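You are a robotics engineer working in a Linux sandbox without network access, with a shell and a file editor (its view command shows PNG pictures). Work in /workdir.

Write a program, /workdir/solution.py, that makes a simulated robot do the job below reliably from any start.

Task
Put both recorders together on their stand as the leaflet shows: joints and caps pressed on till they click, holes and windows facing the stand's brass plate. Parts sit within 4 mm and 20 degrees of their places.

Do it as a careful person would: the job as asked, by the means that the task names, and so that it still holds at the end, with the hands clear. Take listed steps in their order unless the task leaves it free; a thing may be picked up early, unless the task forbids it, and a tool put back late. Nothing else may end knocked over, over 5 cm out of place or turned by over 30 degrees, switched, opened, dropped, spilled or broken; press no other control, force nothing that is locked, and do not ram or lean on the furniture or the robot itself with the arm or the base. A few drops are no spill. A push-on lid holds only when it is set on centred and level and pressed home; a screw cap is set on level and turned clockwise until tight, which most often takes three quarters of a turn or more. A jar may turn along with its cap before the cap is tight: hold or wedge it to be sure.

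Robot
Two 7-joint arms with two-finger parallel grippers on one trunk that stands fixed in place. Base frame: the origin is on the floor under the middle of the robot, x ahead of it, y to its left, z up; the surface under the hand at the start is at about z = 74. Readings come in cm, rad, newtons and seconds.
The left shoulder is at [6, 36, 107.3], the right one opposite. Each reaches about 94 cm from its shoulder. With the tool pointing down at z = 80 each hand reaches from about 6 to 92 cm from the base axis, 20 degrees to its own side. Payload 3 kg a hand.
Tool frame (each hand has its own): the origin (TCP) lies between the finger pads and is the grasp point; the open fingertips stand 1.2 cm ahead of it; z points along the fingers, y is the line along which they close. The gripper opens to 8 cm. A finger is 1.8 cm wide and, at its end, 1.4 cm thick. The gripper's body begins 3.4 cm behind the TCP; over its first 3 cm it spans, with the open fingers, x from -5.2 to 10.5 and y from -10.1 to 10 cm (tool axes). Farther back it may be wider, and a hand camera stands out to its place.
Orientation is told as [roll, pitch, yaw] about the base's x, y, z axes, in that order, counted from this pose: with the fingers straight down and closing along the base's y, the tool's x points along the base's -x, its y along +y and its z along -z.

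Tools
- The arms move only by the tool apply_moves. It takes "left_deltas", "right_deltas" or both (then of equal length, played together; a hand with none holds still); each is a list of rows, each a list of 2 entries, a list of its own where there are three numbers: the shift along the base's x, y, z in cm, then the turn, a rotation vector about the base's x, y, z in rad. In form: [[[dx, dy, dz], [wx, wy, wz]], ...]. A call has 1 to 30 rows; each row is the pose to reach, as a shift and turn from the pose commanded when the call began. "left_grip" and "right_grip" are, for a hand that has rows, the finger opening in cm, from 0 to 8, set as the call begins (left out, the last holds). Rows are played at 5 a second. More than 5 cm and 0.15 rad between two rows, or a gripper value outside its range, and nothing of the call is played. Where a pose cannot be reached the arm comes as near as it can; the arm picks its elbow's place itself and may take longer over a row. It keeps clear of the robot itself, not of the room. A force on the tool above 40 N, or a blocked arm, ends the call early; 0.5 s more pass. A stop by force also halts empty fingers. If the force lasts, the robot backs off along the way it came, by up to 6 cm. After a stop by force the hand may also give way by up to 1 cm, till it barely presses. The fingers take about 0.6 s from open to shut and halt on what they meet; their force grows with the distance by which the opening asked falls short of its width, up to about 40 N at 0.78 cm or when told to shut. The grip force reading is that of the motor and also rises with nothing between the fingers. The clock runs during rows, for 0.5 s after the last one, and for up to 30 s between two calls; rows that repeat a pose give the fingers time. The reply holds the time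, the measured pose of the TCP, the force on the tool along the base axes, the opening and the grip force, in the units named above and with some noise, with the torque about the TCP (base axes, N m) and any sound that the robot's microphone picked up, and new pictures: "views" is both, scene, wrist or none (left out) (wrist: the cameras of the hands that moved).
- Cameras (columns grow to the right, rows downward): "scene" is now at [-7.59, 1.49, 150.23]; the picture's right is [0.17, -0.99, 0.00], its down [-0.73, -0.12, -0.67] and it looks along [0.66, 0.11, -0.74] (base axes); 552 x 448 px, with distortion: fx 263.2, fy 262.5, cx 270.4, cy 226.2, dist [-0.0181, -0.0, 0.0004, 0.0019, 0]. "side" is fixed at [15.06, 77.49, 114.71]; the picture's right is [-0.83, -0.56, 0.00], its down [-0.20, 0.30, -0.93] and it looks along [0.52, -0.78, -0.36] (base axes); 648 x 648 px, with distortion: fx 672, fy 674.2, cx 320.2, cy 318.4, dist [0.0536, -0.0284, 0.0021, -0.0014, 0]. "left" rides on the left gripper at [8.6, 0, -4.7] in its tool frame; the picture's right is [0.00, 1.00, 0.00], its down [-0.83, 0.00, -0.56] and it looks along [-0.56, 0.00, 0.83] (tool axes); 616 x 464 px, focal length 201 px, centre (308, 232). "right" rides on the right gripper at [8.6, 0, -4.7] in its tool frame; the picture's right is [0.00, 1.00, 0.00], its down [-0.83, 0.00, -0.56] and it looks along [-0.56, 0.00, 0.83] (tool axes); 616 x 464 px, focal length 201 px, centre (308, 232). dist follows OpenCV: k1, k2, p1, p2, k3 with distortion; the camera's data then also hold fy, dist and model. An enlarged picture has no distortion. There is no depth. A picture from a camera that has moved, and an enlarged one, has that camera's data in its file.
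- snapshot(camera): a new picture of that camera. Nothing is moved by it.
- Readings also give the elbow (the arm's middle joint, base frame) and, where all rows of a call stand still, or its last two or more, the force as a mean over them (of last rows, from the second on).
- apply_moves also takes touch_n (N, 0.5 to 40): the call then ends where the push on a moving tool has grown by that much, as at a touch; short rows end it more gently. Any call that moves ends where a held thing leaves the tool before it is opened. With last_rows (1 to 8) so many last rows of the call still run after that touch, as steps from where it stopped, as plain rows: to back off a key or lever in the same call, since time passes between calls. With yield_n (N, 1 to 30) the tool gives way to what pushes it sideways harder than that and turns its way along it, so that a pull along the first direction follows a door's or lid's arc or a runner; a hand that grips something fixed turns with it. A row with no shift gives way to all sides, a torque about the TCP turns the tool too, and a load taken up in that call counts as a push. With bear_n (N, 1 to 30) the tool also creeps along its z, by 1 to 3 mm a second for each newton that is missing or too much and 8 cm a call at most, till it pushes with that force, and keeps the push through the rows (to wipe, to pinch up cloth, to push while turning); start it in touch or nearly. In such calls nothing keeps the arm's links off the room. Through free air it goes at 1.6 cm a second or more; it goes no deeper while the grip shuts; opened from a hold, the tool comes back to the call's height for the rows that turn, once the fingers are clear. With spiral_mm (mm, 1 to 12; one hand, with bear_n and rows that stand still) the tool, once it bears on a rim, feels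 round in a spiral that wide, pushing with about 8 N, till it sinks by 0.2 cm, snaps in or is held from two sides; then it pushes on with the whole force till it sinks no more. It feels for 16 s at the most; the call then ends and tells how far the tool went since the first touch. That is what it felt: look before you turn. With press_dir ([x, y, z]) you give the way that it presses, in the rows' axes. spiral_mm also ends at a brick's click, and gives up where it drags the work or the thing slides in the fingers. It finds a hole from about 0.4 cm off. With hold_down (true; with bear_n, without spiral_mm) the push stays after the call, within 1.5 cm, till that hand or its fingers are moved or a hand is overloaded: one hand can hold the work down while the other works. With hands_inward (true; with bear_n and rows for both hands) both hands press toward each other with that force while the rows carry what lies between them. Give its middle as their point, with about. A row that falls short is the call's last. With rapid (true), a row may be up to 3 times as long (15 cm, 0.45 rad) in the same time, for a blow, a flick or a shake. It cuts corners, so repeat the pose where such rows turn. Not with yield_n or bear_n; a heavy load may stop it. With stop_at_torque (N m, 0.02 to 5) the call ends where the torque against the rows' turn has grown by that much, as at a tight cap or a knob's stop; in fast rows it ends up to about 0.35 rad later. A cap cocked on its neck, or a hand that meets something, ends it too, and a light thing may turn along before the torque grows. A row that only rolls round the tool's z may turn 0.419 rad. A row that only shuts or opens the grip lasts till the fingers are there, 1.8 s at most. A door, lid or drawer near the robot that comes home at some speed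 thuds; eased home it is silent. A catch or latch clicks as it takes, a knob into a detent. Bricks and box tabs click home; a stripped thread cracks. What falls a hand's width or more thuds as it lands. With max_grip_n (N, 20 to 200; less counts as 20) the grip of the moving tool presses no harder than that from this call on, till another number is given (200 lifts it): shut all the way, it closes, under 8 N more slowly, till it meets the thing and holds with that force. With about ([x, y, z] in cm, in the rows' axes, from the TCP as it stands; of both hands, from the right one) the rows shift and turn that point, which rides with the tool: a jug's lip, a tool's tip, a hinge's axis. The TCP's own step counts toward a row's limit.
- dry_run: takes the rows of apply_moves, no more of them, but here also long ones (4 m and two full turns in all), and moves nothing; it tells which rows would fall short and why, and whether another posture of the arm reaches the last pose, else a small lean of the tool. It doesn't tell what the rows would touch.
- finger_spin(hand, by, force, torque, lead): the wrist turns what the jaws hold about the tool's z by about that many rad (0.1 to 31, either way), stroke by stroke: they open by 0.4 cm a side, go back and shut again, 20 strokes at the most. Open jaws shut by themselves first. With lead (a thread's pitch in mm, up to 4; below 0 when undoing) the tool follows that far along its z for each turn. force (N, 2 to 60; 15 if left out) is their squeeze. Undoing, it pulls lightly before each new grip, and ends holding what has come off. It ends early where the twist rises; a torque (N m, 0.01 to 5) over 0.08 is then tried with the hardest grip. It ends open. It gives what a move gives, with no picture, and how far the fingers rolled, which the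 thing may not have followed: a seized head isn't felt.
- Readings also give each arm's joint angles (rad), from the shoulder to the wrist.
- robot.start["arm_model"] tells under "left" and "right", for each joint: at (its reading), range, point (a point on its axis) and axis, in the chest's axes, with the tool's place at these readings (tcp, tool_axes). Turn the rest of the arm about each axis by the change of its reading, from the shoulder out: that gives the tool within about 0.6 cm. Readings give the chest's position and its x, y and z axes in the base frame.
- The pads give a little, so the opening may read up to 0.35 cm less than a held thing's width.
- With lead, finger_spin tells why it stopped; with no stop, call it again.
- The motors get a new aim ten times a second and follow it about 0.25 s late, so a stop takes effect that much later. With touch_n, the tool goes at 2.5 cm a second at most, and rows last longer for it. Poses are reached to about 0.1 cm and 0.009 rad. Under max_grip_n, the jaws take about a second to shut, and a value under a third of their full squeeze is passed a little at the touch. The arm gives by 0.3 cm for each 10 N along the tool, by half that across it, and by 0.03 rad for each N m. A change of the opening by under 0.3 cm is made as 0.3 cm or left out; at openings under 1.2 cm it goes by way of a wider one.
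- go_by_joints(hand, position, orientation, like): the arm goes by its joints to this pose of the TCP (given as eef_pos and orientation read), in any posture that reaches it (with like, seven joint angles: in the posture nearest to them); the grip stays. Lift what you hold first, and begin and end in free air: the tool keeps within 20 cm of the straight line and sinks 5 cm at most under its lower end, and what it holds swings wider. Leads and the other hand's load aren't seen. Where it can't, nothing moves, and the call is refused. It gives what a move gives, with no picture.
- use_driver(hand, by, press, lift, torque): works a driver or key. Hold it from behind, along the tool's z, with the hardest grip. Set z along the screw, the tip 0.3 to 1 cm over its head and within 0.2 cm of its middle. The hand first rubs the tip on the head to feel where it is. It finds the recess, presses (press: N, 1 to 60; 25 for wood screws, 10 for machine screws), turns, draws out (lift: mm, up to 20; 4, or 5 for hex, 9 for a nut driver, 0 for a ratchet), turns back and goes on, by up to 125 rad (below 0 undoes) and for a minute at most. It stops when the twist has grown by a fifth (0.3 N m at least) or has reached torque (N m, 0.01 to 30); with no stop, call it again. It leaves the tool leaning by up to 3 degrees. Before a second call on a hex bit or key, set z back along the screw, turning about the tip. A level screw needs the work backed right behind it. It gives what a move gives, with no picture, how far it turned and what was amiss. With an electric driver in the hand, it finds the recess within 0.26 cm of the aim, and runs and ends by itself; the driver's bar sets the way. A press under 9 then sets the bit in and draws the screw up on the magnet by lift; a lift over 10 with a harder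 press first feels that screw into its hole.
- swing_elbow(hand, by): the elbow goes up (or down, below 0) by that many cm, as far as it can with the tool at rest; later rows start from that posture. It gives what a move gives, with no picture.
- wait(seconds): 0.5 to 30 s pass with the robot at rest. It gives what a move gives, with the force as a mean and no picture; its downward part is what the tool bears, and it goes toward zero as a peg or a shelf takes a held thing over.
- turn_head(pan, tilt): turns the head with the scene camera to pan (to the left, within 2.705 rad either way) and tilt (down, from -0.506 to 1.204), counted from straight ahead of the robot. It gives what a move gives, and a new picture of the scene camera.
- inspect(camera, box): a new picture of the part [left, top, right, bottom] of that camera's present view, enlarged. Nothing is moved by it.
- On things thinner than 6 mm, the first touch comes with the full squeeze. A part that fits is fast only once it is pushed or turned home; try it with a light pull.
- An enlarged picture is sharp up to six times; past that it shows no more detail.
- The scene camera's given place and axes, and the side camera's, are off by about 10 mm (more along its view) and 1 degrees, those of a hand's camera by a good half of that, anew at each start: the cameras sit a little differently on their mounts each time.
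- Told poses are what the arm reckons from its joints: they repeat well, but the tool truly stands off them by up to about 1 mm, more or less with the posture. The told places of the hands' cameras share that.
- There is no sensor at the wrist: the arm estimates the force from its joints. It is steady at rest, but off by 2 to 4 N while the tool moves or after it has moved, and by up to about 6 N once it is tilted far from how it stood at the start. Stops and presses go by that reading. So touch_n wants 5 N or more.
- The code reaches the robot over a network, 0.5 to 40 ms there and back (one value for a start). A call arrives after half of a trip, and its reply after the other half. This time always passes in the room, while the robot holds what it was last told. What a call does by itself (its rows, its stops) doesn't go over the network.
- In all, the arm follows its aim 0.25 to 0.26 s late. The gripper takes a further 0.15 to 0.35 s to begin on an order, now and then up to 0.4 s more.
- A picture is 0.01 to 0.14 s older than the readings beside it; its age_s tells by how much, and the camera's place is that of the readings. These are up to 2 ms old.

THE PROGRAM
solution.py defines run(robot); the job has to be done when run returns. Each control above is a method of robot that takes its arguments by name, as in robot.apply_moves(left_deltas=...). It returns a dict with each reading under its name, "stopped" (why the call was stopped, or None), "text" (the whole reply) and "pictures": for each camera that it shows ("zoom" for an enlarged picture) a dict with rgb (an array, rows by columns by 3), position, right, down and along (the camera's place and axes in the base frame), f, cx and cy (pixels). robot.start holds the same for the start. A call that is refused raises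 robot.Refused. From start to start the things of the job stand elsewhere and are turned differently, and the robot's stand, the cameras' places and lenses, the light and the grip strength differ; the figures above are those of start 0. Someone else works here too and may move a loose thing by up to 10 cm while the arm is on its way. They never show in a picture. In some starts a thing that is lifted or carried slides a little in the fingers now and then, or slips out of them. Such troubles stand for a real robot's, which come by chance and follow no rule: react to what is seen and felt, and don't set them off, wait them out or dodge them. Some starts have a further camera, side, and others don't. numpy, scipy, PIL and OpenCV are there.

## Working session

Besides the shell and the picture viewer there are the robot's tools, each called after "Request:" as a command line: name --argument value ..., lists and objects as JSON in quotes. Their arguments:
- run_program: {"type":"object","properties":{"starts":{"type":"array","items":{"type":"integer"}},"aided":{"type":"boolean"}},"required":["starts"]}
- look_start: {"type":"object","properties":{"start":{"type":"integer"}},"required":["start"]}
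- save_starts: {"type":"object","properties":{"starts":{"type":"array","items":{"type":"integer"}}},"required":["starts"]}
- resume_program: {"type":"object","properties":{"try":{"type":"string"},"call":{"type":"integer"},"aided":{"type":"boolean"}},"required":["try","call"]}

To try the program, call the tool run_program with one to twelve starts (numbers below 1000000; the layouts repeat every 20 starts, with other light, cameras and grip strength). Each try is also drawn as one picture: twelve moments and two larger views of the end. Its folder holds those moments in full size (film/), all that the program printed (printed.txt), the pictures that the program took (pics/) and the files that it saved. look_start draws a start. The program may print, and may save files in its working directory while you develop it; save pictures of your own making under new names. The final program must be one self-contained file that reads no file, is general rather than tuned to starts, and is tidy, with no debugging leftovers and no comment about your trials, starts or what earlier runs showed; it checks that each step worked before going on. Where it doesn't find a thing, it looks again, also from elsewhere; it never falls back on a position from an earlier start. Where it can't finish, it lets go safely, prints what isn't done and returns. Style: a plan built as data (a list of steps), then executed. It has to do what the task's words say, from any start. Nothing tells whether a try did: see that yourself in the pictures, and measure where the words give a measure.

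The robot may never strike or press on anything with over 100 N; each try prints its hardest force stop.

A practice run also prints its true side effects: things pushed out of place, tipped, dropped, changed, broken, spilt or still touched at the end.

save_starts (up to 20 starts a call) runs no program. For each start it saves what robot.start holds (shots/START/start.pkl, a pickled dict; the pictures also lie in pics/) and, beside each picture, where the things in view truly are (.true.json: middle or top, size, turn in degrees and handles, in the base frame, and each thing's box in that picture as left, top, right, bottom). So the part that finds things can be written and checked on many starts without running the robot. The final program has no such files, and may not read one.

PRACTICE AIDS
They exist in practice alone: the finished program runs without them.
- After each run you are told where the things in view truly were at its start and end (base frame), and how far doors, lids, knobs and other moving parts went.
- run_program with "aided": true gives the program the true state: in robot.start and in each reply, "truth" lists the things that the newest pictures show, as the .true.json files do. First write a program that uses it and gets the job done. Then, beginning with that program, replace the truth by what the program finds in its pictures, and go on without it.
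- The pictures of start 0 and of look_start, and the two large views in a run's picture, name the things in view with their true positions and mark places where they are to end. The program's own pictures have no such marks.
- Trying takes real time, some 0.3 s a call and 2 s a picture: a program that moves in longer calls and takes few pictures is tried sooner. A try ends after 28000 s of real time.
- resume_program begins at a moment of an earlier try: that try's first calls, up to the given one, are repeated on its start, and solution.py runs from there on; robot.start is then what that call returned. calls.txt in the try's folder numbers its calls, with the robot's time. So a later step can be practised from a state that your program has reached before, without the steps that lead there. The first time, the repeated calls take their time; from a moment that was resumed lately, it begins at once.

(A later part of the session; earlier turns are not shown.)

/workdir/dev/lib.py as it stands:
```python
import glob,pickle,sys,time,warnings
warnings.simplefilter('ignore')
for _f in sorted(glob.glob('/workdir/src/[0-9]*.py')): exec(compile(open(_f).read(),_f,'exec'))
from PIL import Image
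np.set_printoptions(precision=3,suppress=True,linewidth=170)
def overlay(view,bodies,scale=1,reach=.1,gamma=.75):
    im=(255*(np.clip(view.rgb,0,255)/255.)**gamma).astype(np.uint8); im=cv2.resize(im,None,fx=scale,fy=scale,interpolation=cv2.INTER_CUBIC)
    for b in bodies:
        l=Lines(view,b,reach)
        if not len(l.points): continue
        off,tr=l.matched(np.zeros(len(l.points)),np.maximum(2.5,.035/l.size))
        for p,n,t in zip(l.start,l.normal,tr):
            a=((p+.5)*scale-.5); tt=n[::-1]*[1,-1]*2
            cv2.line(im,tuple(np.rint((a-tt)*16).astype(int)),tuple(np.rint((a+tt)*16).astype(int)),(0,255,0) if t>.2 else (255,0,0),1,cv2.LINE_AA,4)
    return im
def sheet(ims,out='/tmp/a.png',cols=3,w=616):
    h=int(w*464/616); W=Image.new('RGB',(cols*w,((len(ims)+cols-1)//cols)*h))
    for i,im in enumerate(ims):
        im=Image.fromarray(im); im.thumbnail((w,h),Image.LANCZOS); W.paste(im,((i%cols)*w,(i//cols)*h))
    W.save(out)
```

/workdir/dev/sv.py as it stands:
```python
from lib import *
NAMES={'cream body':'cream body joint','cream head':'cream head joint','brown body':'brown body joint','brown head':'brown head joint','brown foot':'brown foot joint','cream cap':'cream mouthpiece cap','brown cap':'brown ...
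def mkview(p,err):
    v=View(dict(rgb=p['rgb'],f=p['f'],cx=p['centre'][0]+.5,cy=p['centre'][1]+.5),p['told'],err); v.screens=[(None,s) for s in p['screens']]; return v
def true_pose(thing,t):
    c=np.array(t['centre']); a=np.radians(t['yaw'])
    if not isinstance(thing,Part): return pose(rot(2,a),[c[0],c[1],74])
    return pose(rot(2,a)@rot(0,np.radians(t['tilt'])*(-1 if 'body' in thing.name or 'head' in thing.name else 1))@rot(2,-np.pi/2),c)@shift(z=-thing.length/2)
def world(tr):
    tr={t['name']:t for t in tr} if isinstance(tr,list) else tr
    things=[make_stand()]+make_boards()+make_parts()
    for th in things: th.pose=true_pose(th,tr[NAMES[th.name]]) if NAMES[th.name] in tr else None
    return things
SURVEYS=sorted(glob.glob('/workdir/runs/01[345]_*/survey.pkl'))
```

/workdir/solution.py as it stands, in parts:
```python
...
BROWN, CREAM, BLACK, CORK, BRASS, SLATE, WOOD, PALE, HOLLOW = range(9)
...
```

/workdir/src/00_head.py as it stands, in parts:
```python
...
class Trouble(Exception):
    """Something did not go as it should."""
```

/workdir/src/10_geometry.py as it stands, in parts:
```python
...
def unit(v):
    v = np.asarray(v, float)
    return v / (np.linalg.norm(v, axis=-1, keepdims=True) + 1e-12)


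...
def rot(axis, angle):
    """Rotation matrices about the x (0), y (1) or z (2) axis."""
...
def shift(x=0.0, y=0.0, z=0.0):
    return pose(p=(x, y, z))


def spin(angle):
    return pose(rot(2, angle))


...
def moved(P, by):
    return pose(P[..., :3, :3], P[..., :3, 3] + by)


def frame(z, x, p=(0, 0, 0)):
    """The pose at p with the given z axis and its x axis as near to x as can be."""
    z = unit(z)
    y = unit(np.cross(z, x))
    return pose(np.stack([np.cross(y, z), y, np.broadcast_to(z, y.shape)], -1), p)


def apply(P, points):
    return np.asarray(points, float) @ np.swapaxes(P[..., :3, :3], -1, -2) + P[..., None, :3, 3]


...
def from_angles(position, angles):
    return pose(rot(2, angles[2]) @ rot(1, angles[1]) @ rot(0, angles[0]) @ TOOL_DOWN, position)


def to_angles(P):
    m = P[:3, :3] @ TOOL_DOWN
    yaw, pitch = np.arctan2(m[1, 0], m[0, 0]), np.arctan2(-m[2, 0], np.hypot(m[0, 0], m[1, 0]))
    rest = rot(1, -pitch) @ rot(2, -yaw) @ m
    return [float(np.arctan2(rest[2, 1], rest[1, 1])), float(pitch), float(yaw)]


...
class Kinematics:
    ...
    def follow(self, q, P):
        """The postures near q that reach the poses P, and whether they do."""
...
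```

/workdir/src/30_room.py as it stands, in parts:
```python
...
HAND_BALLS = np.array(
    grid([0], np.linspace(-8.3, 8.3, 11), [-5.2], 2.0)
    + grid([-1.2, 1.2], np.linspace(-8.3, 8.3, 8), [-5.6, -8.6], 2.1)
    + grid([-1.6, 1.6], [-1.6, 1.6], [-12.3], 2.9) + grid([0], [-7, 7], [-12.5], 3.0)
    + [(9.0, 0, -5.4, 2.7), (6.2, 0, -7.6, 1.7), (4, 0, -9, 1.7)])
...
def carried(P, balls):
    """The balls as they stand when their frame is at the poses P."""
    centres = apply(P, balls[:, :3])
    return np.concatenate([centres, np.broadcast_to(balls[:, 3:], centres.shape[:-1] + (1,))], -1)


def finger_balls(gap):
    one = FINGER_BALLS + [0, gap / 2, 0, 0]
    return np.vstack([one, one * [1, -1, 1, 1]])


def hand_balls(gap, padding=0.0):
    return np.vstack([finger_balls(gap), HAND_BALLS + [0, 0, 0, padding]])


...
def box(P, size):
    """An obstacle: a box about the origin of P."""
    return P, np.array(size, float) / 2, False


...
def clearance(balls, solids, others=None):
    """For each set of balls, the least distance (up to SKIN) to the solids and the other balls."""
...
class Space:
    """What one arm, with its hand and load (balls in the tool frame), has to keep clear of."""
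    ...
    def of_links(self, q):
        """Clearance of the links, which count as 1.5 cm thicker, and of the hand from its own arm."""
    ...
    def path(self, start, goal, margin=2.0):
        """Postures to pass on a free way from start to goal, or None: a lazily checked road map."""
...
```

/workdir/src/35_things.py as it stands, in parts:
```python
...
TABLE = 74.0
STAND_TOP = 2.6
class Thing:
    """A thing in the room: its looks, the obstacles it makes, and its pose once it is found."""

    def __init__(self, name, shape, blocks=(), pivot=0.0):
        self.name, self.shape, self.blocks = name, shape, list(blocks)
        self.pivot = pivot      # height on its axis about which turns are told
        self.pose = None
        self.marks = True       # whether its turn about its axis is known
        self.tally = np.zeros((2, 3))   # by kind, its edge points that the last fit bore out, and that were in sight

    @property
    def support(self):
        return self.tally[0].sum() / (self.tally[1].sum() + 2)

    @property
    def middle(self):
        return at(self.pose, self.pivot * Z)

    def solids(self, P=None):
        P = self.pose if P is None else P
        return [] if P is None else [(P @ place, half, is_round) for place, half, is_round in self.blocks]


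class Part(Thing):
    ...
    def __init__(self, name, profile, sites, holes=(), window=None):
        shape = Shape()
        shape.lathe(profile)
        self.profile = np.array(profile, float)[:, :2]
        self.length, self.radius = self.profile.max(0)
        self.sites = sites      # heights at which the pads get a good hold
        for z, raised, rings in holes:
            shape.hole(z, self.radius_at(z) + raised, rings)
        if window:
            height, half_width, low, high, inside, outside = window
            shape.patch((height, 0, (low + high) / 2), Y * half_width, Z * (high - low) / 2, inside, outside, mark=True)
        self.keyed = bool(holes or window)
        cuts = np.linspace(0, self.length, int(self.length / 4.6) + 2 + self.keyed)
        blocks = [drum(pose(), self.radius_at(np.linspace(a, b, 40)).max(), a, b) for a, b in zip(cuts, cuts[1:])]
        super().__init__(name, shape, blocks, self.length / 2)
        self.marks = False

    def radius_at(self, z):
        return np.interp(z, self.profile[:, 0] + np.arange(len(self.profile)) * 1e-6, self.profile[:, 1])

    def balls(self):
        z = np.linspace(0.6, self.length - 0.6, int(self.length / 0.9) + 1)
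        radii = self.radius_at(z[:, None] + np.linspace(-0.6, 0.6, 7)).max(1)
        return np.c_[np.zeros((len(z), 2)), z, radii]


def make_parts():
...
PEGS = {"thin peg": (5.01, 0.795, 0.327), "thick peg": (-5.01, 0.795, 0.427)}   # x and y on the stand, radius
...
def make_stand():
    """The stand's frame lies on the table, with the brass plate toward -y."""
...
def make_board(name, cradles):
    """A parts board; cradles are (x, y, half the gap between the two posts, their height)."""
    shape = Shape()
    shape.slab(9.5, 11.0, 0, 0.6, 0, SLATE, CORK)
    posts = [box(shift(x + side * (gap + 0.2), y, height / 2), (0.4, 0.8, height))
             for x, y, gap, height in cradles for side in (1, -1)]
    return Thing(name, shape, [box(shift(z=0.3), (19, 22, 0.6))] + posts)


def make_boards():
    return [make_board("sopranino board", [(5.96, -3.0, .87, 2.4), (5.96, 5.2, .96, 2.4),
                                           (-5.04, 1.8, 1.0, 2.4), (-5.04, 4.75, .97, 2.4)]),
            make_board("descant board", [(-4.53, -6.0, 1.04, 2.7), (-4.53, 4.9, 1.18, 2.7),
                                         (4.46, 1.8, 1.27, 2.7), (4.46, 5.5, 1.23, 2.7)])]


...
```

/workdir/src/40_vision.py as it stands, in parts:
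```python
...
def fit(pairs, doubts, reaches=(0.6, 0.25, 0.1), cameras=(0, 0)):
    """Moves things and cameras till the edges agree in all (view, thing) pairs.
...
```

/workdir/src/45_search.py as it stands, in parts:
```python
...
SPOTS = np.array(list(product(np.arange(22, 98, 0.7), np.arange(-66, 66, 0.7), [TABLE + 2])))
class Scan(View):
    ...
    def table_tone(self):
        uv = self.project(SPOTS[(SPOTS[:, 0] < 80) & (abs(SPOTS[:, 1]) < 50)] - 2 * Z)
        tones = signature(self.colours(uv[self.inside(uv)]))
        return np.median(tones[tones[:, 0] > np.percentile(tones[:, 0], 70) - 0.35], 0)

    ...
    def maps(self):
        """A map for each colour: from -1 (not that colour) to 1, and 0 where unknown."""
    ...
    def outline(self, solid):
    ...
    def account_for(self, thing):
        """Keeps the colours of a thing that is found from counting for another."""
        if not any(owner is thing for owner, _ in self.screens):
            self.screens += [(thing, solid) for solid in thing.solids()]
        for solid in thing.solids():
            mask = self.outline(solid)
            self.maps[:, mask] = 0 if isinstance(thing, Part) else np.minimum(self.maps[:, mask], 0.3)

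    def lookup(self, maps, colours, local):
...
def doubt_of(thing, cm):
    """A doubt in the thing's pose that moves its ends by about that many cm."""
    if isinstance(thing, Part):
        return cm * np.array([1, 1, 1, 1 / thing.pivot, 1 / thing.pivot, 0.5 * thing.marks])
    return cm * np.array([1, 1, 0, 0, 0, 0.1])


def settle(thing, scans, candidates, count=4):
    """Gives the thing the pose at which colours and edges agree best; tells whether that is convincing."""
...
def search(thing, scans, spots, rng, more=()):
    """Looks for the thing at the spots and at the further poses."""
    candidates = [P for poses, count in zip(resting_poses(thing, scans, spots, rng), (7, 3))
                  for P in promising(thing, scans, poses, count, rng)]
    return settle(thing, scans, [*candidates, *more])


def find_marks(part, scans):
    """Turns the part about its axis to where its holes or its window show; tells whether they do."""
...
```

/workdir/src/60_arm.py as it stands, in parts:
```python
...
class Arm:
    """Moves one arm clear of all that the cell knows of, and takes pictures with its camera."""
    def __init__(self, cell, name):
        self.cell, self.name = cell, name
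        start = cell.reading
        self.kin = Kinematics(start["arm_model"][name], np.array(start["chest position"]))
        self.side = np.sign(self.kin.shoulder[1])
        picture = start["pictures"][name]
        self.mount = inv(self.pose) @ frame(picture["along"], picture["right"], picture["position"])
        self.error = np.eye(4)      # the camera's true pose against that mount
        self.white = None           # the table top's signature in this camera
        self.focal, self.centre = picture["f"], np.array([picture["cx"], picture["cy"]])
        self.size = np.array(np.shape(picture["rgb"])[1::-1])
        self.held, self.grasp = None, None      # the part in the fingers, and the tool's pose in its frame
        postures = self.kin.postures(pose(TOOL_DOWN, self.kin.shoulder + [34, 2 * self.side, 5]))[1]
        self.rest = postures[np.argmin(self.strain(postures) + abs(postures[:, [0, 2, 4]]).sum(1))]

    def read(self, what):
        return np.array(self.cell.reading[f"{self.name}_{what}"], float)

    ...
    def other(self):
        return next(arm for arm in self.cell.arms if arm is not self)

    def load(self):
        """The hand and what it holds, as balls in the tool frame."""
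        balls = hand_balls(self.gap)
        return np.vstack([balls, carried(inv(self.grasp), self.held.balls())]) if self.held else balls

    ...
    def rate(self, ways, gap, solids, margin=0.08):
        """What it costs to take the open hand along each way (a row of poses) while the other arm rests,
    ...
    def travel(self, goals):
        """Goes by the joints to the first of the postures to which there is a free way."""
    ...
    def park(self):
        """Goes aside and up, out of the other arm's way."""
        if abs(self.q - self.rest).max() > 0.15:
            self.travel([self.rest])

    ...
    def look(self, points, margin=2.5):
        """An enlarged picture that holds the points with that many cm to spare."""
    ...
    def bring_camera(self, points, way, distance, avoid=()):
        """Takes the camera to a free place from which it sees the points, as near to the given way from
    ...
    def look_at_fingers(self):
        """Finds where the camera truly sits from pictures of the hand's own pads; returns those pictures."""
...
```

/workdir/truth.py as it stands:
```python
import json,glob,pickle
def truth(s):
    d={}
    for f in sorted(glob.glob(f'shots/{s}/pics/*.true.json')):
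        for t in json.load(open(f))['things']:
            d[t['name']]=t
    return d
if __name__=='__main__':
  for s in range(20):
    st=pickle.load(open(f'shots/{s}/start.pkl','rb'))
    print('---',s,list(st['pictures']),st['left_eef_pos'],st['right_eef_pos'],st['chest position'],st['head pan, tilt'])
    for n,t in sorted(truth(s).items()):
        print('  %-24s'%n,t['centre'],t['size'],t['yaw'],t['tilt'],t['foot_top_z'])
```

```bash
cd /workdir; python3 - <<'E'
def sub(f,a,b,n=1):
    s=open(f).read(); assert a in s,(f,a); open(f,'w').write(s.replace(a,b,n))
f='src/35_things.py'
sub(f,'''        self.pose = None
''','''        self.bearer = None      # the hand or the stand with which it moves
        self.local = None       # its pose on the bearer, or in the room if it has none
''')
sub(f,'''    @property
    def support(self):''','''    @property
    def pose(self):
        return self.bearer.pose @ self.local if self.bearer else self.local

    @pose.setter
    def pose(self, P):
        self.local = inv(self.bearer.pose) @ P if self.bearer else P

    def pass_to(self, bearer):
        self.bearer, self.pose = bearer, self.pose

    @property
    def support(self):''')
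sub(f,'''    def radius_at(self, z):''','''    @property
    def ends(self):
        return apply(self.pose, [0 * Z, self.length * Z])

    def radius_at(self, z):''')
sub(f,'''        self.sites = sites ''','''        self.opening = 2 * self.radius + 0.8    # the fingers' gap for going round it
        self.sites = sites ''')
sub(f,'''    return Thing(name, shape, [box(shift(z=0.3), (19, 22, 0.6))] + posts)''','''    return Thing(name, shape, [box(shift(z=0.3), (19, 22, 0.6))] + posts)''')
f='src/45_search.py'
sub(f,'''        for solid in thing.solids():
            mask = self.outline(solid)
            self.maps[:, mask] = 0 if isinstance(thing, Part) else np.minimum(self.maps[:, mask], 0.3)
''','''        for mask in map(self.outline, thing.solids()):
            if isinstance(thing, Part):
                self.maps[:, mask] = 0
            else:
                for colour in (BROWN, HOLLOW):
                    self.maps[colour, mask] = np.minimum(self.maps[colour, mask], 0.3)
''')
f='src/60_arm.py'
sub(f,'''        self.held, self.grasp = None, None      # the part in the fingers, and the tool's pose in its frame
''','')
sub(f,'''    def load(self):''','''    @property
    def held(self):
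        return next((part for part in self.cell.parts if part.bearer is self), None)

    def load(self):''')
sub(f,"carried(inv(self.grasp), self.held.balls())","carried(self.held.local, self.held.balls())")
E
cat > src/70_cell.py <<'E'
# ---------------------------------------------------------------- the room as the robot knows it

OVERVIEWS = [(64, 22), (50, 32), (74, 12), (42, 12)]    # the middles of the areas surveyed in turn, y to each arm's side


class Cell:
    """The robot, and what is known of the things round it."""

    def __init__(self, robot):
        self.robot, self.reading, self.rng = robot, robot.start, np.random.default_rng(0)
        self.stand, self.boards, self.parts = make_stand(), make_boards(), make_parts()
        self.things = [self.stand, *self.boards, *self.parts]
        self.arms = [Arm(self, name) for name in ("left", "right")]
        self.middle = None      # between the two boards
        right = min(-54, *(arm.balls()[:, 1].min() - 10 for arm in self.arms))
        self.room = self.furniture(top=TABLE + 6, leaflet=75, right=right, left=75)

    @staticmethod
    def furniture(top, leaflet, right, left):
        """The table, the leaning leaflet with all behind it, the walls and the head's mast."""
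        return [box(shift(160, 0, top - 50), (290, 400, 100)),
                box(shift(leaflet, 0, TABLE) @ pose(rot(1, 0.42)) @ shift(10, 0, 14), (20, 400, 31)),
                box(shift(leaflet + 69, 0, 100), (100, 400, 400)), box(shift(-10, 0, 120), (24, 24, 90)),
                box(shift(0, right - 50, 100), (400, 100, 400)), box(shift(0, left + 50, 100), (400, 100, 400))]

    def solids(self, without=None):
        return self.room + [solid for thing in self.things if thing is not without and thing.bearer not in self.arms
                            for solid in thing.solids()]

    def call(self, tool, **arguments):
        reply = getattr(self.robot, tool)(**arguments)
        if "left_eef_pos" in reply:
            self.reading = reply
        for arm in self.arms:
            if (part := arm.held) and arm.gap < 1.0:
                part.bearer = part.local = None
                raise Trouble(f"the {part.name} slipped out of the fingers")
        return reply

    def overview(self, turn):
        """Two pictures of the table from each hand."""
        scans = {}
        for arm in self.arms:
            x, y = OVERVIEWS[turn % len(OVERVIEWS)]
            centre = np.array([x, y * arm.side, TABLE + 1])
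            area = centre + [(a, b, 0) for a in (-20, 20) for b in (-24, 24)]
            arm.other.park()
            scans[arm] = []
            for way in ((-0.1, 0.15 * arm.side, 1), (-0.75, -0.35 * arm.side, 1)):
                arm.bring_camera(centre, way + self.rng.normal(0, 0.35 * bool(turn), 3) * [1, 1, 0], 44)
                scans[arm].append(scan := arm.look(area, 0))
                scan.screens = [screen for screen in scan.screens if screen[0] is None]
            if arm.white is None:
                arm.white = np.mean([scan.table_tone() for scan in scans[arm]], 0)
            for scan in scans[arm]:
                scan.white, scan.error = arm.white, arm.error
        return scans[self.arms[0]] + scans[self.arms[1]]

    def get_bearings(self):
        """Finds out how the cameras sit, and where the stand, the boards and the parts are."""
        fingers = []
        for arm in self.arms:
            arm.park()
            fingers += arm.look_at_fingers()
        for turn in range(len(OVERVIEWS)):
            scans = self.overview(turn)
            if self.find_fixtures(scans):
                break
        else:
            raise Trouble("the stand and the boards were not found")
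        fixtures = [self.stand, *self.boards]
        doubts = {thing: doubt_of(thing, 0.4) for thing in fixtures}
        doubts.update({thing: np.repeat([0.04, 0.001], 3) for _, thing in fingers})
        fit(fingers + list(product(scans, fixtures)), doubts, (0.8, 0.4, 0.2), cameras=(0.15, 0.008))
        x, y, _ = self.middle = np.mean([board.middle for board in self.boards], 0)
        self.room = self.furniture(top=TABLE, leaflet=x + 15.5, right=y - 63, left=y + 75)
        self.find_parts(scans)
        self.match_boards()

    def find_fixtures(self, scans):
        """Finds the stand and the boards, each near its last place if it has one."""
        for thing in [self.stand, *self.boards]:
            before = thing.pose
            if before is None:
                others = [board.middle for board in self.boards if board.pose is not None and thing is not self.stand]
                spots = SPOTS[(norm(SPOTS[:, None] - np.reshape(others, (-1, 3)), axis=-1) > 20).all(1)]
            else:
                spots = SPOTS[norm(SPOTS - thing.middle, axis=1) < 16]
            if not (before is not None and settle(thing, scans, [before]) or search(thing, scans, spots, self.rng)):
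                thing.pose = before
                return False
            if thing is not self.stand and before is not None and thing.pose[:3, 0] @ before[:3, 0] < 0:
                thing.pose = thing.pose @ spin(np.pi)
        return True

    def find_parts(self, scans, more=()):
        """Finds the loose parts, the large ones first; each may also be at one of the further poses."""
        for thing in [self.stand, *sorted(self.parts, key=lambda part: (not part.bearer, -part.length))]:
            if thing is not self.stand and not thing.bearer:
                before, thing.marks = thing.pose, False
                if not (before is not None and settle(thing, scans, [before]) or search(thing, scans, SPOTS, self.rng, more)):
                    thing.pose = before
            for scan in scans:
                scan.account_for(thing)

    def match_boards(self):
        """Tells the boards and their ways round apart by the parts between their posts."""
        options = [board.pose @ spin(turn) for board in self.boards for turn in (0, np.pi)]
        axes = np.vstack([[0 * Z]] + [apply(part.pose, part.balls()[:, :3]) for part in self.parts if part.pose is not None])
        for board in self.boards:
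            posts = np.array([place[:3, 3] for place, _, _ in board.blocks[1:]])
            board.pose = min(options, key=lambda P: np.minimum(cdist(apply(P, posts), axes).min(1), 3.5).sum())

    def survey(self, wanted, more=()):
        """Looks over the table, from further places each time, till the wanted thing is found."""
        for turn in range(2 * len(OVERVIEWS)):
            scans = self.overview(turn)
            fixtures_found = self.find_fixtures(scans)
            self.find_parts(scans, more)
            if fixtures_found if wanted is self.stand else wanted.pose is not None:
                return
        raise Trouble(f"the {wanted.name} was not found")

    def close_up(self, arm, part):
        scan = arm.look(part.ends)
        for thing in [self.stand, *self.parts]:
            if thing is not part:
                scan.account_for(thing)
        return scan

    def examine(self, part):
        """Looks at a loose part from close by, to tell its ends apart and to find its marks."""
        arm = min(self.arms, key=lambda arm: norm(arm.kin.shoulder - part.middle))
        arm.other.park()
        heading = np.arctan2(part.pose[1, 2], part.pose[0, 2] + 1e-9) + 0.45
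        heading += np.pi * (np.cos(heading) > 0)
        part.marks, scans = False, []
        for turn in (0, 2, 1, 3):
            arm.bring_camera(part.ends, rot(2, heading + turn * np.pi / 2)[:, 0] + 0.85 * Z, 19 + 0.5 * part.length)
            scans.append(self.close_up(arm, part))
            if len(scans) == 2:
                spots = SPOTS[norm((SPOTS - part.middle)[:, :2], axis=1) < 1.6]
                if not search(part, scans, spots, self.rng, [part.pose]):
                    part.pose = None
                    raise Trouble(f"the {part.name} is not where it was")
            if len(scans) >= 2:
                fit([(scan, part) for scan in scans], {part: doubt_of(part, 0.1)}, (0.25, 0.1))
                if not part.keyed or find_marks(part, scans):
                    return
        unseen = -sum(unit(scan.pose[:3, 3] - part.middle) for scan in scans)
        part.pose = frame(part.pose[:3, 2], unseen, part.pose[:3, 3])


E
cat > src/75_grasps.py <<'E'
# ---------------------------------------------------------------- choosing grasps

BACK = np.array([7, 4.5, 3, 2, 1.2, 0.6])       # distances at which the way to a grasp is checked
STANDOFF = BACK[0]
TILTS = np.radians([-90, -60, -45, -30, -15, 0, 15, 30, 45, 60, 90])
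TURNS = spin(np.arange(24) * np.pi / 12)
WRIST_BALLS = np.array([(0, 0, -17, 6), (0, 0, -23, 8)])
EASY = 6.0      # placings that cost less are not weighed against a change of hands


def ways_through(P, come, go):
    """For each tool pose, the poses on a straight way to it from one direction and on from it in another."""
    come, go = (np.broadcast_to(way, P[:, :3, 3].shape)[:, None] for way in (come, go))
    return moved(P[:, None], np.concatenate([BACK[:, None] * come, 0 * come, BACK[::-1, None] * go], 1))


def pad_contact(part, grasp):
    """The radius at which the pads meet the part, and the length over which they do."""
    radii = part.radius_at(np.clip(grasp[2, 3] + np.linspace(-0.8, 0.8, 17), 0.03, part.length - 0.03))
    within = abs(grasp[2, 3] + np.linspace(-0.8, 0.8, 17) - part.pivot) < part.pivot
    return radii.max(), 0.1 * (within & (radii > radii.max() - 0.05)).sum()


def grasps_of(part):
    """Tool poses in the part's frame at which it can be held, all round its axis, and a cost for each."""
    grasps, costs = [], []
    for site, tilt, flip, shallow in product(part.sites, TILTS, (1, -1), (0, 0.45)):
        ahead = -np.array([np.cos(tilt), 0, np.sin(tilt)])
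        grasp = frame(ahead, flip * np.cross(Y, ahead), site * Z)
        radius, contact = pad_contact(part, grasp)
        grasp = grasp @ shift(z=-shallow)
        spare = clearance(carried(grasp, HAND_BALLS), [], part.balls())
        if spare > 0.3 and not (shallow and abs(tilt) > 1.1):
            grasps.append(grasp)
            costs.append(1.7 - contact + 2 * shallow + max(0, 1.2 - spare) + 0.08 * abs(site - part.pivot)
                         + 0.4 * abs(np.sin(2 * tilt)))
    uppermost = spin(np.arctan2(part.pose[2, 1], part.pose[2, 0]))
    return ((uppermost @ TURNS)[:, None] @ np.array(grasps)).reshape(-1, 4, 4), np.tile(costs, len(TURNS))


def rate_picking(arm, part, grasps):
    P = part.pose @ grasps
    return arm.rate(ways_through(P, -P[:, :3, 2], Z), part.opening, arm.cell.solids(part))


def rate_placing(arm, part, goal, grasps):
    """Costs of setting the part on its goal with each grasp, and the postures above it."""
    P = goal @ grasps
    costs, starts = arm.rate(ways_through(P, Z, -P[:, :3, 2]), part.opening, arm.cell.solids(part))
    fingertips = carried(grasps, finger_balls(2))
    costs[(fingertips[:, :11, 2] - fingertips[:, :11, 3]).min(1) < 0.15] = np.inf
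    return costs, starts


def plan_placing(arm, goal):
    """The cheapest way to set the held part down as it is held: (cost, the part's pose, the posture above it)."""
    turns = TURNS[:1] if arm.held.keyed else TURNS
    costs, starts = rate_placing(arm, arm.held, goal, turns @ inv(arm.held.local))
    best = costs.argmin()
    return costs[best], goal @ turns[best], starts[best]


def plan_handover(giver, part, given, grasps, costs):
    """The cheapest way for the other hand to take the part with one of the grasps:
    (cost, that grasp, the giver's posture, the taker's posture before it), or None."""
    cell, taker = giver.cell, giver.other
    hand = np.vstack([hand_balls(part.opening, 0.4), finger_balls(part.opening - 1.2), WRIST_BALLS])
    swept = np.array([shift(z=-back) for back in (0, 1, 2.5, STANDOFF)])
    in_the_way = carried(given @ swept, hand).reshape(-1, 4)
    usable = np.flatnonzero(np.isfinite(costs))
    spare = clearance(carried(grasps[usable], hand), [], in_the_way[:len(hand)])
    costs = (costs[usable] + 2 * np.maximum(0, 2.5 - spare) + 2 * grasps[usable, :3, 2] @ given[:3, 2])[spare > 0.35]
    usable = usable[spare > 0.35]
    plans = []
    for k in np.argsort(costs)[:60:3]:
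        taken = grasps[usable[k]]
        if clearance(carried(taken @ swept, hand), [], in_the_way).min() < 0.3:
            continue
        spots = cell.middle * X + [-14, 0, TABLE + 20] + cell.rng.uniform(-1, 1, (300, 3)) * [6, 8, 7]
        H = pose(Rotation.random(300, cell.rng).as_matrix(), spots) @ shift(z=-(given[2, 3] + taken[2, 3]) / 2)
        H = H[((H @ taken - H @ given)[:, 1, 2] * giver.side > 0.3)
              & (clearance(carried(H, part.balls()), cell.solids(part)) > 3)]
        giving, give_at = giver.rate(ways_through(H @ given, 0 * Z, -(H @ given)[:, :3, 2]), part.opening, cell.solids(part), 2.5)
        taking, take_at = taker.rate(ways_through(H @ taken, -(H @ taken)[:, :3, 2], 0 * Z), part.opening, cell.solids(part), 2.5)
        for n in np.argsort(giving + taking)[:8]:
            if np.isfinite(giving[n] + taking[n]):
                postures = {giver: give_at[n], taker: taker.kin.follow(take_at[n], H[n] @ taken)[0][0]}
                if all(Space(arm.kin, hand, [], arm.other.balls(postures[arm.other], hand_balls(4))).of_links(q) > 2
                       for arm, q in postures.items()):
                    plans.append((costs[k] + giving[n] + taking[n], taken, give_at[n], take_at[n]))
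                    break
        if len(plans) == 3:
            break
    return min(plans, key=lambda plan: plan[0], default=None)


def placing_costs(arm, part, goal, grasps):
    """As rate_placing, with a part that has no marks set down in the turn that suits best."""
    costs = rate_placing(arm, part, goal, grasps)[0]
    return costs if part.keyed else np.tile(costs.reshape(len(TURNS), -1).min(0), len(TURNS))


def plan_picking(cell, part, goal):
    """The arm, the grasp and the posture before it with which the part gets to its goal most easily."""
    grasps, flaws = grasps_of(part)
    picking, starts = zip(*(rate_picking(arm, part, grasps) for arm in cell.arms))
    picking = np.array(picking) + flaws
    if not np.isfinite(picking).any():
        raise Trouble(f"the fingers cannot get at the {part.name}")
    placing = np.array([placing_costs(arm, part, goal, grasps) for arm in cell.arms])
    options = [(np.min(picking) + 100, picking.argmin())]
    if part.marks or not part.keyed:
        direct = picking + placing + 4 * (placing > EASY)
        options.append((direct.min(), direct.argmin()))
    if min(options)[0] > picking.min() + EASY:
        tried = []
        for flat in np.argsort(picking.ravel())[:np.isfinite(picking).sum()]:
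            a, g = divmod(flat, len(grasps))
            if len(tried) < 5 and all(a != b or abs(grasps[g] - grasps[h]).max() > 0.7 for b, h in tried):
                tried.append((a, g))
                if plan := plan_handover(cell.arms[a], part, grasps[g], grasps, placing[1 - a] + flaws):
                    options.append((picking[a, g] + plan[0] + 3, flat))
                    if len(options) > 3:
                        break
    a, g = divmod(min(options)[1], len(grasps))
    return cell.arms[a], grasps[g], starts[a][g]


def plan_setting_down(arm):
    """A free place on the table for the held part: (the tool's pose there, the posture above it)."""
    cell, part, count = arm.cell, arm.held, 1500
    spots = cell.middle + cell.rng.uniform(-1, 1, (count, 3)) * [16, 36, 0] - 6 * X
    toward_hand = np.arctan2(*-inv(part.local)[1::-1, 2])
    rests = np.array([frame(X, Z, (-part.pivot, 0, part.radius)) @ spin(-toward_hand), pose()])
    upright = cell.rng.random(count) < 0.3
    H = pose(rot(2, cell.rng.uniform(0, 2 * np.pi, count)), spots) @ rests[upright.astype(int)]
    free = clearance(carried(H, part.balls()), cell.solids()[1:]) > 3.5
    P = H[free] @ inv(part.local)
    costs, starts = arm.rate(ways_through(P, Z, -P[:, :3, 2]), part.opening, cell.solids(), 0.02)
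    costs += upright[free] * (part.length - 8)
    if not np.isfinite(costs).any():
        raise Trouble(f"there is no place to set the {part.name} down")
    return P[costs.argmin()], starts[costs.argmin()]


E
cat > src/90_plan.py <<'E'
# ---------------------------------------------------------------- the plan

@dataclass
class Step:
    """One picture of the leaflet: a part goes onto a peg of the stand or onto another part."""
    part: str
    onto: str
    height: float = 0.0     # of the part's lower end above that of the part under it
    clicks: bool = True


PLAN = [Step("cream body", "thin peg", clicks=False),
        Step("cream head", "cream body", 15.69),
        Step("cream cap", "cream head", 6.78),
        Step("brown foot", "thick peg", clicks=False),
        Step("brown body", "brown foot", 4.525),
        Step("brown head", "brown body", 16.4),
        Step("brown cap", "brown head", 8.88)]
E
cat > dev/fake.py <<'E'
"""planning only: kinematic fake robot, truth in place of vision"""
from sv import *
sys.path.insert(0,'/workdir'); import os; os.chdir('/workdir')
from truth import truth
class Fake:
    class Refused(Exception): pass
    def __init__(s,n):
        s.start=pickle.load(open(f'/workdir/shots/{n}/start.pkl','rb')); s.r={k:v for k,v in s.start.items() if k!='pictures'}; s.n=0
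    def set(s,h,P,q): s.r=dict(s.r); s.r[h+'_eef_pos']=P[:3,3].tolist(); s.r[h+'_orientation']=to_angles(P); s.r[h+'_joint angles']=list(q); s.n+=1; return s.r
    def go_by_joints(s,hand,position,orientation,like): return s.set(hand,from_angles(position,orientation),like)
def jump(arm,P,gap=None):
    q,ok=arm.kin.follow(arm.q,P); assert ok[0]
    r=arm.cell.robot.set(arm.name,P,q[0])
    if gap: r[arm.name+'_finger_gap']=gap
    arm.cell.reading=r
def setup(n):
    c=Cell(Fake(n)); tr=truth(n)
    for th in c.things: th.pose=true_pose(th,tr[NAMES[th.name]])
    for a in c.arms: a.park()
    x,y,_=c.middle=np.mean([b.middle for b in c.boards],0); c.room=c.furniture(74,x+15.5,y-63,y+75)
    for p in c.parts: p.marks=p.keyed
    return c
def goal_of(c,st):
    P={p.name:p for p in c.parts}
    if st.onto in PEGS: return c.stand.pose@shift(*PEGS[st.onto][:2],STAND_TOP)@spin(-np.pi/2)
    return P[st.onto].pose@shift(z=st.height)
def gdesc(g): return 'z%.1f t%.0f a%.0f'%(g[2,3],np.degrees(np.arcsin(-np.clip(g[2,2],-1,1))),np.degrees(np.arctan2(-g[1,2],-g[0,2])))
if __name__=='__main__':
  for n in map(int,sys.argv[1:]):
    c=setup(n); print('layout',n)
    for st,part in zip(PLAN,c.parts):
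      try:
        t0=time.time(); goal=goal_of(c,st); arm,g,q=plan_picking(c,part,goal); t1=time.time(); o='  %-10s %s %s'%(part.name,arm.name[0],gdesc(g))
        arm.other.park(); jump(arm,arm.pose,part.opening); arm.travel([q]); jump(arm,part.pose@g); part.pass_to(arm); jump(arm,moved(arm.pose,7*Z))
        cost,T,q=plan_placing(arm,goal); o+=' direct %.1f'%cost
        if cost>EASY:
            G,fl=grasps_of(part); pl=plan_handover(arm,part,inv(part.local),G,placing_costs(arm.other,part,goal,G)+fl)
            if pl and pl[0]+3<cost+4:
                o+=' hand %.1f %s'%(pl[0],gdesc(pl[1])); arm.travel([pl[2]]); b=arm.other; jump(b,b.pose,part.opening); b.travel([pl[3]]); jump(b,part.pose@pl[1]); part.pass_to(b); jump(arm,arm.pose@shift(z=-7)); arm=b
                cost,T,q=plan_placing(arm,goal); o+=' then %.1f'%cost
        if not np.isfinite(cost): raise Trouble('no placing')
        arm.other.park(); arm.travel([q]); jump(arm,T@inv(part.local)); part.pass_to(c.stand); jump(arm,arm.pose@shift(z=-7))
        print(o,'  t %.1f %.1f calls %d'%(t1-t0,time.time()-t1,c.robot.n),flush=True)
      except Trouble as e:
        print('  !!',part.name,e,o); part.bearer=None; part.pose=goal
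E
cd dev; python3 fake.py 0 1
```

```text
layout 0
  cream body l z7.3 t-0 a-15 direct 0.7   t 1.6 0.1 calls 12
  cream head l z3.8 t-15 a-0 direct 0.4   t 2.3 0.4 calls 24
  cream cap  r z1.4 t-0 a180 direct 0.4   t 2.4 0.2 calls 37
  brown foot l z4.8 t90 a105 direct 0.5   t 1.1 0.1 calls 47Traceback (most recent call last):
  File "/workdir/dev/fake.py", line 33, in <module>
    t0=time.time(); goal=goal_of(c,st); arm,g,q=plan_picking(c,part,goal); t1=time.time(); o='  %-10s %s %s'%(part.name,arm.name[0],gdesc(g))
                                                ~~~~~~~~~~~~^^^^^^^^^^^^^
  File "/workdir/src/75_grasps.py", line 106, in plan_picking
    picking, starts = zip(*(rate_picking(arm, part, grasps) for arm in cell.arms))
                      ~~~^^^^^^^^^^^^^^^^^^^^^^^^^^^^^^^^^^^^^^^^^^^^^^^^^^^^^^^^^
  File "/workdir/src/75_grasps.py", line 106, in <genexpr>
    picking, starts = zip(*(rate_picking(arm, part, grasps) for arm in cell.arms))
                            ~~~~~~~~~~~~^^^^^^^^^^^^^^^^^^^
  File "/workdir/src/75_grasps.py", line 43, in rate_picking
    return arm.rate(ways_through(P, -P[:, :3, 2], Z), part.opening, arm.cell.solids(part))
           ~~~~~~~~^^^^^^^^^^^^^^^^^^^^^^^^^^^^^^^^^^^^^^^^^^^^^^^^^^^^^^^^^^^^^^^^^^^^^^^
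  File "/workdir/src/60_arm.py", line 87, in rate
    there, reached = self.kin.follow(q, ways[index, k])
                     ~~~~~~~~~~~~~~~^^^^^^^^^^^^^^^^^^^
  File "/workdir/src/10_geometry.py", line 173, in follow
    if abs(error).max() < 1e-4:
       ~~~~~~~~~~~~~~^^
    return umr_maximum(a, axis, None, out, keepdims, initial, where)
ValueError: zero-size array to reduction operation maximum which has no identity
```

```bash
cd /workdir; cat > dev/ed.py <<'E'
def sub(f,a,b,n=1):
    import glob
    f=glob.glob('/workdir/src/%s*'%f)[0] if not f.startswith('/') else f
    s=open(f).read(); assert a in s,(f,a); open(f,'w').write(s.replace(a,b,n))
E
cd dev; python3 - <<'E'
from ed import sub
sub('10',"if abs(error).max() < 1e-4:","if abs(error).max(initial=0) < 1e-4:")
sub('75','''    return arm.rate(ways_through(P, -P[:, :3, 2], Z), part.opening, arm.cell.solids(part))''','''    costs, starts = arm.rate(ways_through(P, -P[:, :3, 2], Z), part.opening, arm.cell.solids(part))
    return costs + 4 * abs(P[:, 2, 1]), starts''')
E
(python3 fake.py $(seq 0 9) > /tmp/f0.txt 2>&1 &  python3 fake.py $(seq 10 19) > /tmp/f1.txt 2>&1; wait); cat /tmp/f0.txt /tmp/f1.txt
```

```text
layout 0
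  cream body l z7.3 t-0 a-15 direct 0.7   t 2.0 0.1 calls 12
  cream head l z3.8 t-15 a-0 direct 0.4   t 3.6 0.6 calls 24
  cream cap  r z1.4 t-0 a180 direct 0.4   t 3.1 0.3 calls 37
  brown foot l z4.8 t90 a105 direct 0.5   t 1.1 0.1 calls 47
  brown body l z10.5 t-0 a-0 direct 0.6   t 1.8 0.5 calls 58
  brown head l z5.2 t-0 a-0 direct 0.7   t 2.0 1.3 calls 70
  brown cap  r z1.8 t-0 a180 direct 0.6   t 3.3 0.2 calls 83
layout 1
  cream body r z7.3 t-0 a-0 direct inf hand -0.8 z11.9 t-0 a180 then 0.6   t 2.5 1.2 calls 19
  cream head r z3.8 t-0 a-0 direct inf hand 2.4 z0.8 t-0 a180 then 0.6   t 3.6 1.6 calls 39
  cream cap  r z1.4 t-0 a180 direct 0.5   t 3.5 0.1 calls 52
  brown foot l z4.8 t90 a60 direct 0.4   t 1.3 0.1 calls 62
  brown body l z8.4 t-0 a-0 direct inf hand -0.3 z15.3 t15 a-165 then 0.4   t 2.5 1.5 calls 81
  brown head l z5.2 t-0 a-0 direct inf hand 2.3 z8.6 t-0 a-165 then 0.3   t 2.3 1.3 calls 103
  brown cap  r z1.5 t-30 a180 direct 0.7   t 2.8 1.2 calls 115
layout 2
  cream body r z9.5 t15 a-0 direct 1.1   t 1.4 0.1 calls 14
  cream head r z3.8 t-0 a-0 direct 0.8   t 3.0 0.1 calls 27
  cream cap  r z2.4 t15 a180 direct 0.6   t 2.8 0.1 calls 37
  brown foot l z4.8 t90 a-135 direct 0.4   t 1.2 0.1 calls 50
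  brown body l z10.5 t-0 a-15 direct 1.3   t 1.8 0.3 calls 61
  brown head l z5.0 t-15 a-15 direct 0.9   t 2.0 0.7 calls 71
  brown cap  r z1.8 t-0 a180 direct 0.6   t 2.8 0.2 calls 85
layout 3
  cream body r z11.9 t-0 a-0 direct 0.6   t 1.9 0.1 calls 13
  cream head r z3.8 t-0 a-0 direct 0.4   t 3.0 0.1 calls 24
  !! cream cap the fingers cannot get at the cream cap   cream head r z3.8 t-0 a-0 direct 0.4
  !! brown foot the fingers cannot get at the brown foot   cream head r z3.8 t-0 a-0 direct 0.4
  brown body l z12.5 t15 a-0 direct 0.7   t 1.6 0.3 calls 37
  brown head l z5.2 t-0 a-0 direct 0.9   t 1.9 0.5 calls 48
  brown cap  r z1.8 t-0 a180 direct 0.6   t 2.8 0.3 calls 59
layout 4
  cream body r z9.5 t-0 a-0 direct inf hand -0.7 z14.6 t-0 a180 then 0.4   t 2.9 1.2 calls 21
  cream head r z3.8 t-0 a-0 direct inf hand 4.3 z6.3 t-0 a165 then 0.5   t 4.0 1.8 calls 45
  cream cap  r z1.4 t-0 a180 direct 0.4   t 2.9 0.2 calls 56
  brown foot r z4.8 t30 a-150 direct 0.5   t 0.8 0.9 calls 68
  brown body l z8.4 t-0 a-0 direct inf hand 0.7 z15.3 t30 a-150 then 0.6   t 2.4 1.3 calls 91
  brown head l z5.2 t-0 a-0 direct inf hand 3.9 z8.6 t-0 a-165 then 2.2   t 2.8 1.9 calls 115
  brown cap  r z0.5 t-90 a120 direct inf hand 3.1 z2.8 t90 a30 then 0.9   t 4.5 2.2 calls 133
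layout 5
  cream body r z11.9 t-0 a-0 direct 0.5   t 1.8 0.0 calls 13
  cream head r z3.8 t-0 a-0 direct 0.4   t 2.5 0.1 calls 26
  cream cap  r z1.4 t-0 a180 direct 0.4   t 3.2 0.1 calls 36
  brown foot l z4.8 t90 a45 direct 0.4   t 1.2 0.1 calls 47
  brown body l z10.5 t15 a-0 direct 1.2   t 1.8 0.3 calls 57
  brown head l z5.2 t-0 a-0 direct 1.2   t 1.7 0.8 calls 67
  brown cap  r z1.8 t-0 a180 direct 0.6   t 2.7 0.2 calls 78
layout 6
  cream body r z11.9 t-0 a-0 direct 0.5   t 2.0 0.0 calls 13
  cream head r z0.8 t-0 a-0 direct 0.5   t 3.4 0.1 calls 23
  cream cap  r z1.4 t-0 a180 direct 0.4   t 3.1 0.1 calls 34
  brown foot l z4.9 t15 a180 direct 0.8   t 0.8 0.1 calls 46
  brown body r z8.4 t-0 a-0 direct 0.6   t 1.6 0.8 calls 61
  brown head r z5.2 t-0 a-0 direct 1.2   t 1.8 0.7 calls 73
  brown cap  r z1.8 t-0 a180 direct 0.7   t 3.0 0.1 calls 83
layout 7
  cream body r z9.5 t30 a-0 direct 0.5   t 1.8 0.1 calls 11
  cream head r z3.8 t-0 a-0 direct 0.7   t 3.4 0.1 calls 20
  cream cap  l z1.4 t-0 a180 direct 0.4   t 3.1 0.3 calls 32
  brown foot l z4.8 t90 a-120 direct 0.5   t 1.3 0.3 calls 42
  brown body l z10.5 t15 a-0 direct 1.1   t 1.7 0.5 calls 52
  brown head l z5.2 t-0 a-0 direct 2.3   t 1.8 0.3 calls 61
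  brown cap  r z1.8 t-0 a180 direct 0.6   t 3.0 0.5 calls 75
layout 8
  cream body r z9.5 t15 a-0 direct 0.5   t 1.7 0.1 calls 12
  cream head r z3.8 t-0 a-0 direct 0.8   t 2.6 0.1 calls 23
  cream cap  r z2.4 t15 a180 direct 0.3   t 3.4 0.2 calls 32
  brown foot l z4.8 t90 a120 direct 0.4   t 1.4 0.1 calls 41
  brown body l z8.4 t-0 a-0 direct 0.5   t 1.8 0.1 calls 51
  brown head l z5.2 t-0 a-0 direct 1.5   t 1.4 0.6 calls 63
  brown cap  l z0.5 t-0 a180 direct 0.6   t 2.3 0.2 calls 72
layout 9
  cream body r z9.5 t-0 a-0 direct 0.5   t 2.0 0.1 calls 14
  cream head r z3.8 t-0 a-0 direct 0.4   t 2.9 0.1 calls 26
  cream cap  r z0.1 t-30 a180 direct inf hand 4.7 z2.3 t30 a-75 then 0.3   t 4.3 1.8 calls 48
  brown foot l z4.8 t90 a105 direct 0.4   t 1.4 0.1 calls 56
  brown body l z10.5 t15 a-0 direct 0.8   t 2.0 0.5 calls 69
  brown head l z5.2 t-15 a-0 direct 1.7   t 1.6 0.6 calls 80
  !! brown cap the fingers cannot get at the brown cap   brown head l z5.2 t-15 a-0 direct 1.7
layout 10
  cream body r z9.5 t-0 a-0 direct 0.6   t 1.9 0.1 calls 13
  cream head r z3.8 t-15 a-0 direct 0.4   t 3.5 0.3 calls 24
  !! cream cap the fingers cannot get at the cream cap   cream head r z3.8 t-15 a-0 direct 0.4
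  brown foot l z2.4 t-15 a180 direct inf hand 5.0 z4.8 t15 a-0 then 1.8   t 1.5 1.0 calls 46
  brown body l z8.4 t-0 a-15 direct 0.9   t 1.5 0.1 calls 58
  brown head l z5.2 t-0 a-15 direct 0.6   t 1.7 0.1 calls 70
  brown cap  r z1.8 t-0 a180 direct 0.6   t 2.8 0.2 calls 84
layout 11
  cream body r z9.5 t-0 a-0 direct 0.6   t 1.6 0.1 calls 13
  cream head r z3.8 t-0 a-0 direct 0.5   t 3.1 0.1 calls 25
  cream cap  r z1.4 t-0 a180 direct 0.4   t 3.0 0.1 calls 36
  brown foot l z4.7 t-15 a180 direct inf hand 6.7 z2.5 t15 a-0 then 2.6   t 1.2 1.2 calls 60
  brown body l z10.5 t15 a-0 direct 0.6   t 1.9 0.3 calls 72
  brown head l z5.2 t-0 a-0 direct 0.4   t 2.1 0.4 calls 83
  brown cap  r z1.8 t-0 a180 direct 0.6   t 3.3 0.3 calls 95
layout 12
  cream body r z11.9 t-0 a-0 direct 1.5   t 1.5 0.1 calls 13
  cream head r z0.8 t-0 a-0 direct 1.3   t 2.7 0.2 calls 23
  !! cream cap the fingers cannot get at the cream cap   cream head r z0.8 t-0 a-0 direct 1.3
  brown foot l z4.8 t90 a-135 direct 0.6   t 1.1 0.4 calls 38
  brown body l z8.4 t-0 a-0 direct inf hand 0.4 z15.3 t15 a-150 then 1.0   t 2.9 1.2 calls 62
  brown head l z5.2 t-15 a-0 direct inf hand 3.5 z8.6 t15 a180 then 0.4   t 2.9 1.4 calls 88
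  brown cap  r z3.0 t30 a180 direct 0.7   t 3.2 0.4 calls 97
layout 13
  cream body r z7.3 t-0 a-0 direct inf hand -0.9 z11.9 t-0 a180 then 0.4   t 2.5 1.1 calls 24
  cream head r z0.8 t-0 a-0 direct inf hand 0.3 z6.3 t15 a-165 then 0.5   t 4.1 1.6 calls 48
  cream cap  r z1.4 t-0 a180 direct 0.4   t 3.7 0.2 calls 61
  brown foot l z4.8 t60 a-165 direct 0.7   t 1.2 0.4 calls 73
  brown body l z8.4 t-0 a-0 direct inf hand 0.4 z15.3 t30 a-150 then 0.6   t 2.6 1.2 calls 92
  brown head l z5.2 t-15 a-0 direct inf hand 2.9 z8.6 t15 a165 then 0.6   t 2.3 2.0 calls 117
  brown cap  r z1.8 t-0 a180 direct 0.6   t 2.7 0.2 calls 127
layout 14
  cream body r z11.9 t15 a-0 direct 1.0   t 1.8 0.1 calls 12
  cream head l z0.8 t-0 a-0 direct 0.5   t 2.9 0.2 calls 26
  cream cap  r z1.4 t-0 a180 direct 0.5   t 3.2 0.2 calls 38
  !! brown foot no placing   brown foot l z4.8 t-0 a180 direct inf
  brown body l z8.4 t-0 a-0 direct 0.5   t 1.5 0.0 calls 54
  brown head l z5.2 t-0 a-0 direct 0.5   t 1.8 0.1 calls 65
  brown cap  l z1.8 t-0 a180 direct 0.6   t 2.8 1.0 calls 77
layout 15
  cream body r z9.5 t-0 a-0 direct inf hand -0.6 z14.6 t-0 a-165 then 0.4   t 2.4 1.1 calls 21
  cream head r z3.8 t-0 a-0 direct inf hand 3.4 z6.3 t-0 a180 then 0.5   t 4.2 1.6 calls 44
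  cream cap  r z1.4 t-0 a180 direct 0.4   t 2.9 0.2 calls 56
  brown foot l z4.8 t60 a-165 direct 0.8   t 1.4 0.3 calls 67
  brown body l z8.4 t-0 a-0 direct inf hand 0.4 z15.3 t30 a180 then 0.7   t 2.7 1.7 calls 89
  brown head l z5.2 t-0 a-0 direct inf hand 1.7 z1.1 t-0 a180 then 2.3   t 2.4 1.2 calls 114
  brown cap  r z1.8 t-0 a180 direct 0.6   t 2.7 0.4 calls 125
layout 16
  cream body r z11.9 t-0 a-0 direct 0.5   t 1.8 0.1 calls 13
  cream head r z0.8 t-0 a-0 direct 0.4   t 3.2 0.1 calls 23
  cream cap  r z0.3 t-0 a180 direct inf hand 6.9 z2.7 t60 a90 then 0.4   t 4.0 2.0 calls 44
  brown foot l z4.8 t90 a-120 direct 0.5   t 1.2 0.6 calls 53
  brown body l z10.6 t15 a-15 direct 0.7   t 1.9 0.8 calls 64
  brown head l z5.0 t-15 a-15 direct 2.1   t 1.6 0.6 calls 75
  !! brown cap the left arm finds no free way   brown cap  r z1.8 t-0 a180
layout 17
  cream body r z11.9 t-0 a-0 direct 0.5   t 2.0 0.1 calls 13
  cream head r z3.8 t-0 a-0 direct 0.4   t 3.1 0.1 calls 25
  cream cap  r z1.5 t15 a180 direct 0.3   t 3.2 0.1 calls 35
  brown foot l z2.5 t-0 a180 direct inf hand 4.8 z4.9 t15 a-0 then 0.6   t 1.4 1.5 calls 57
  brown body l z12.5 t15 a-0 direct 0.9   t 1.7 1.0 calls 71
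  brown head l z5.2 t-0 a-0 direct 0.6   t 1.7 0.3 calls 81
  brown cap  r z1.6 t-15 a180 direct 0.7   t 2.9 0.4 calls 94
layout 18
  cream body r z11.9 t15 a-0 direct 0.6   t 1.6 0.0 calls 12
  cream head r z3.9 t15 a-15 direct 0.9   t 3.2 0.2 calls 21
  cream cap  r z2.4 t15 a180 direct 0.4   t 3.2 0.4 calls 31
  brown foot l z4.8 t30 a-30 direct 0.7   t 1.0 0.1 calls 42
  brown body l z8.4 t-0 a-0 direct 0.5   t 1.6 0.1 calls 52
  brown head l z5.2 t-0 a-0 direct 0.5   t 1.6 0.3 calls 63
  brown cap  r z1.9 t15 a180 direct 0.7   t 3.3 0.3 calls 75
layout 19
  cream body r z7.3 t-0 a-0 direct inf hand -0.5 z11.9 t-0 a180 then 0.7   t 2.8 1.3 calls 20
  cream head l z0.8 t-0 a-0 direct 0.5   t 3.4 0.2 calls 32
  cream cap  l z1.4 t-0 a180 direct 0.5   t 3.1 0.5 calls 43
  brown foot l z4.8 t60 a-165 direct 1.1   t 1.2 0.7 calls 52
  brown body l z8.4 t30 a-0 direct 0.6   t 1.6 0.2 calls 62
  brown head l z5.2 t15 a-0 direct 0.5   t 1.3 0.1 calls 72
  brown cap  r z1.8 t-0 a180 direct 0.6   t 2.3 0.2 calls 83
```

```bash
cd /workdir/dev; cat > q.py <<'E'
from fake import *
ims=[]
for n,name in ((3,'cream cap'),(3,'brown foot'),(9,'cream cap'),(9,'brown cap'),(10,'cream cap'),(12,'cream cap'),(16,'cream cap'),(14,'brown foot'),(18,'cream cap')):
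    c=setup(n); k=[p.name for p in c.parts].index(name); part=c.parts[k]
    for p in c.parts[:k]: p.pose=None
    im=np.full((464,616,3),255,np.uint8); m=part.middle
    for th in c.things:
        for P,h,r in th.solids():
            ring=rot(2,np.arange(12)*np.pi/6)[:,:2,0] if r else list(product((-1,1),repeat=2))
            pts=apply(P,np.array([(x,y,z) for x,y in ring for z in(-1,1)])*h)-m
            cv2.polylines(im,[cv2.convexHull(np.int32(np.c_[308-pts[:,1]*30,232-pts[:,0]*30]))],True,(255,0,0) if th is part else (0,0,0))
    G,fl=grasps_of(part); P=part.pose@G; W=ways_through(P,-P[:,:3,2],Z)
    cl=clearance(carried(W,hand_balls(part.opening,.4)),c.solids(part)).min(1); b=cl.argmax()
    cv2.putText(im,'%d %s z%.1f best %.2f %s'%(n,name,m[2],cl[b],gdesc(G[b])),(5,20),0,.6,(0,0,255)); ims.append(im)
sheet(ims,w=500)
E
python3 q.py
```

```text
(no output)
```

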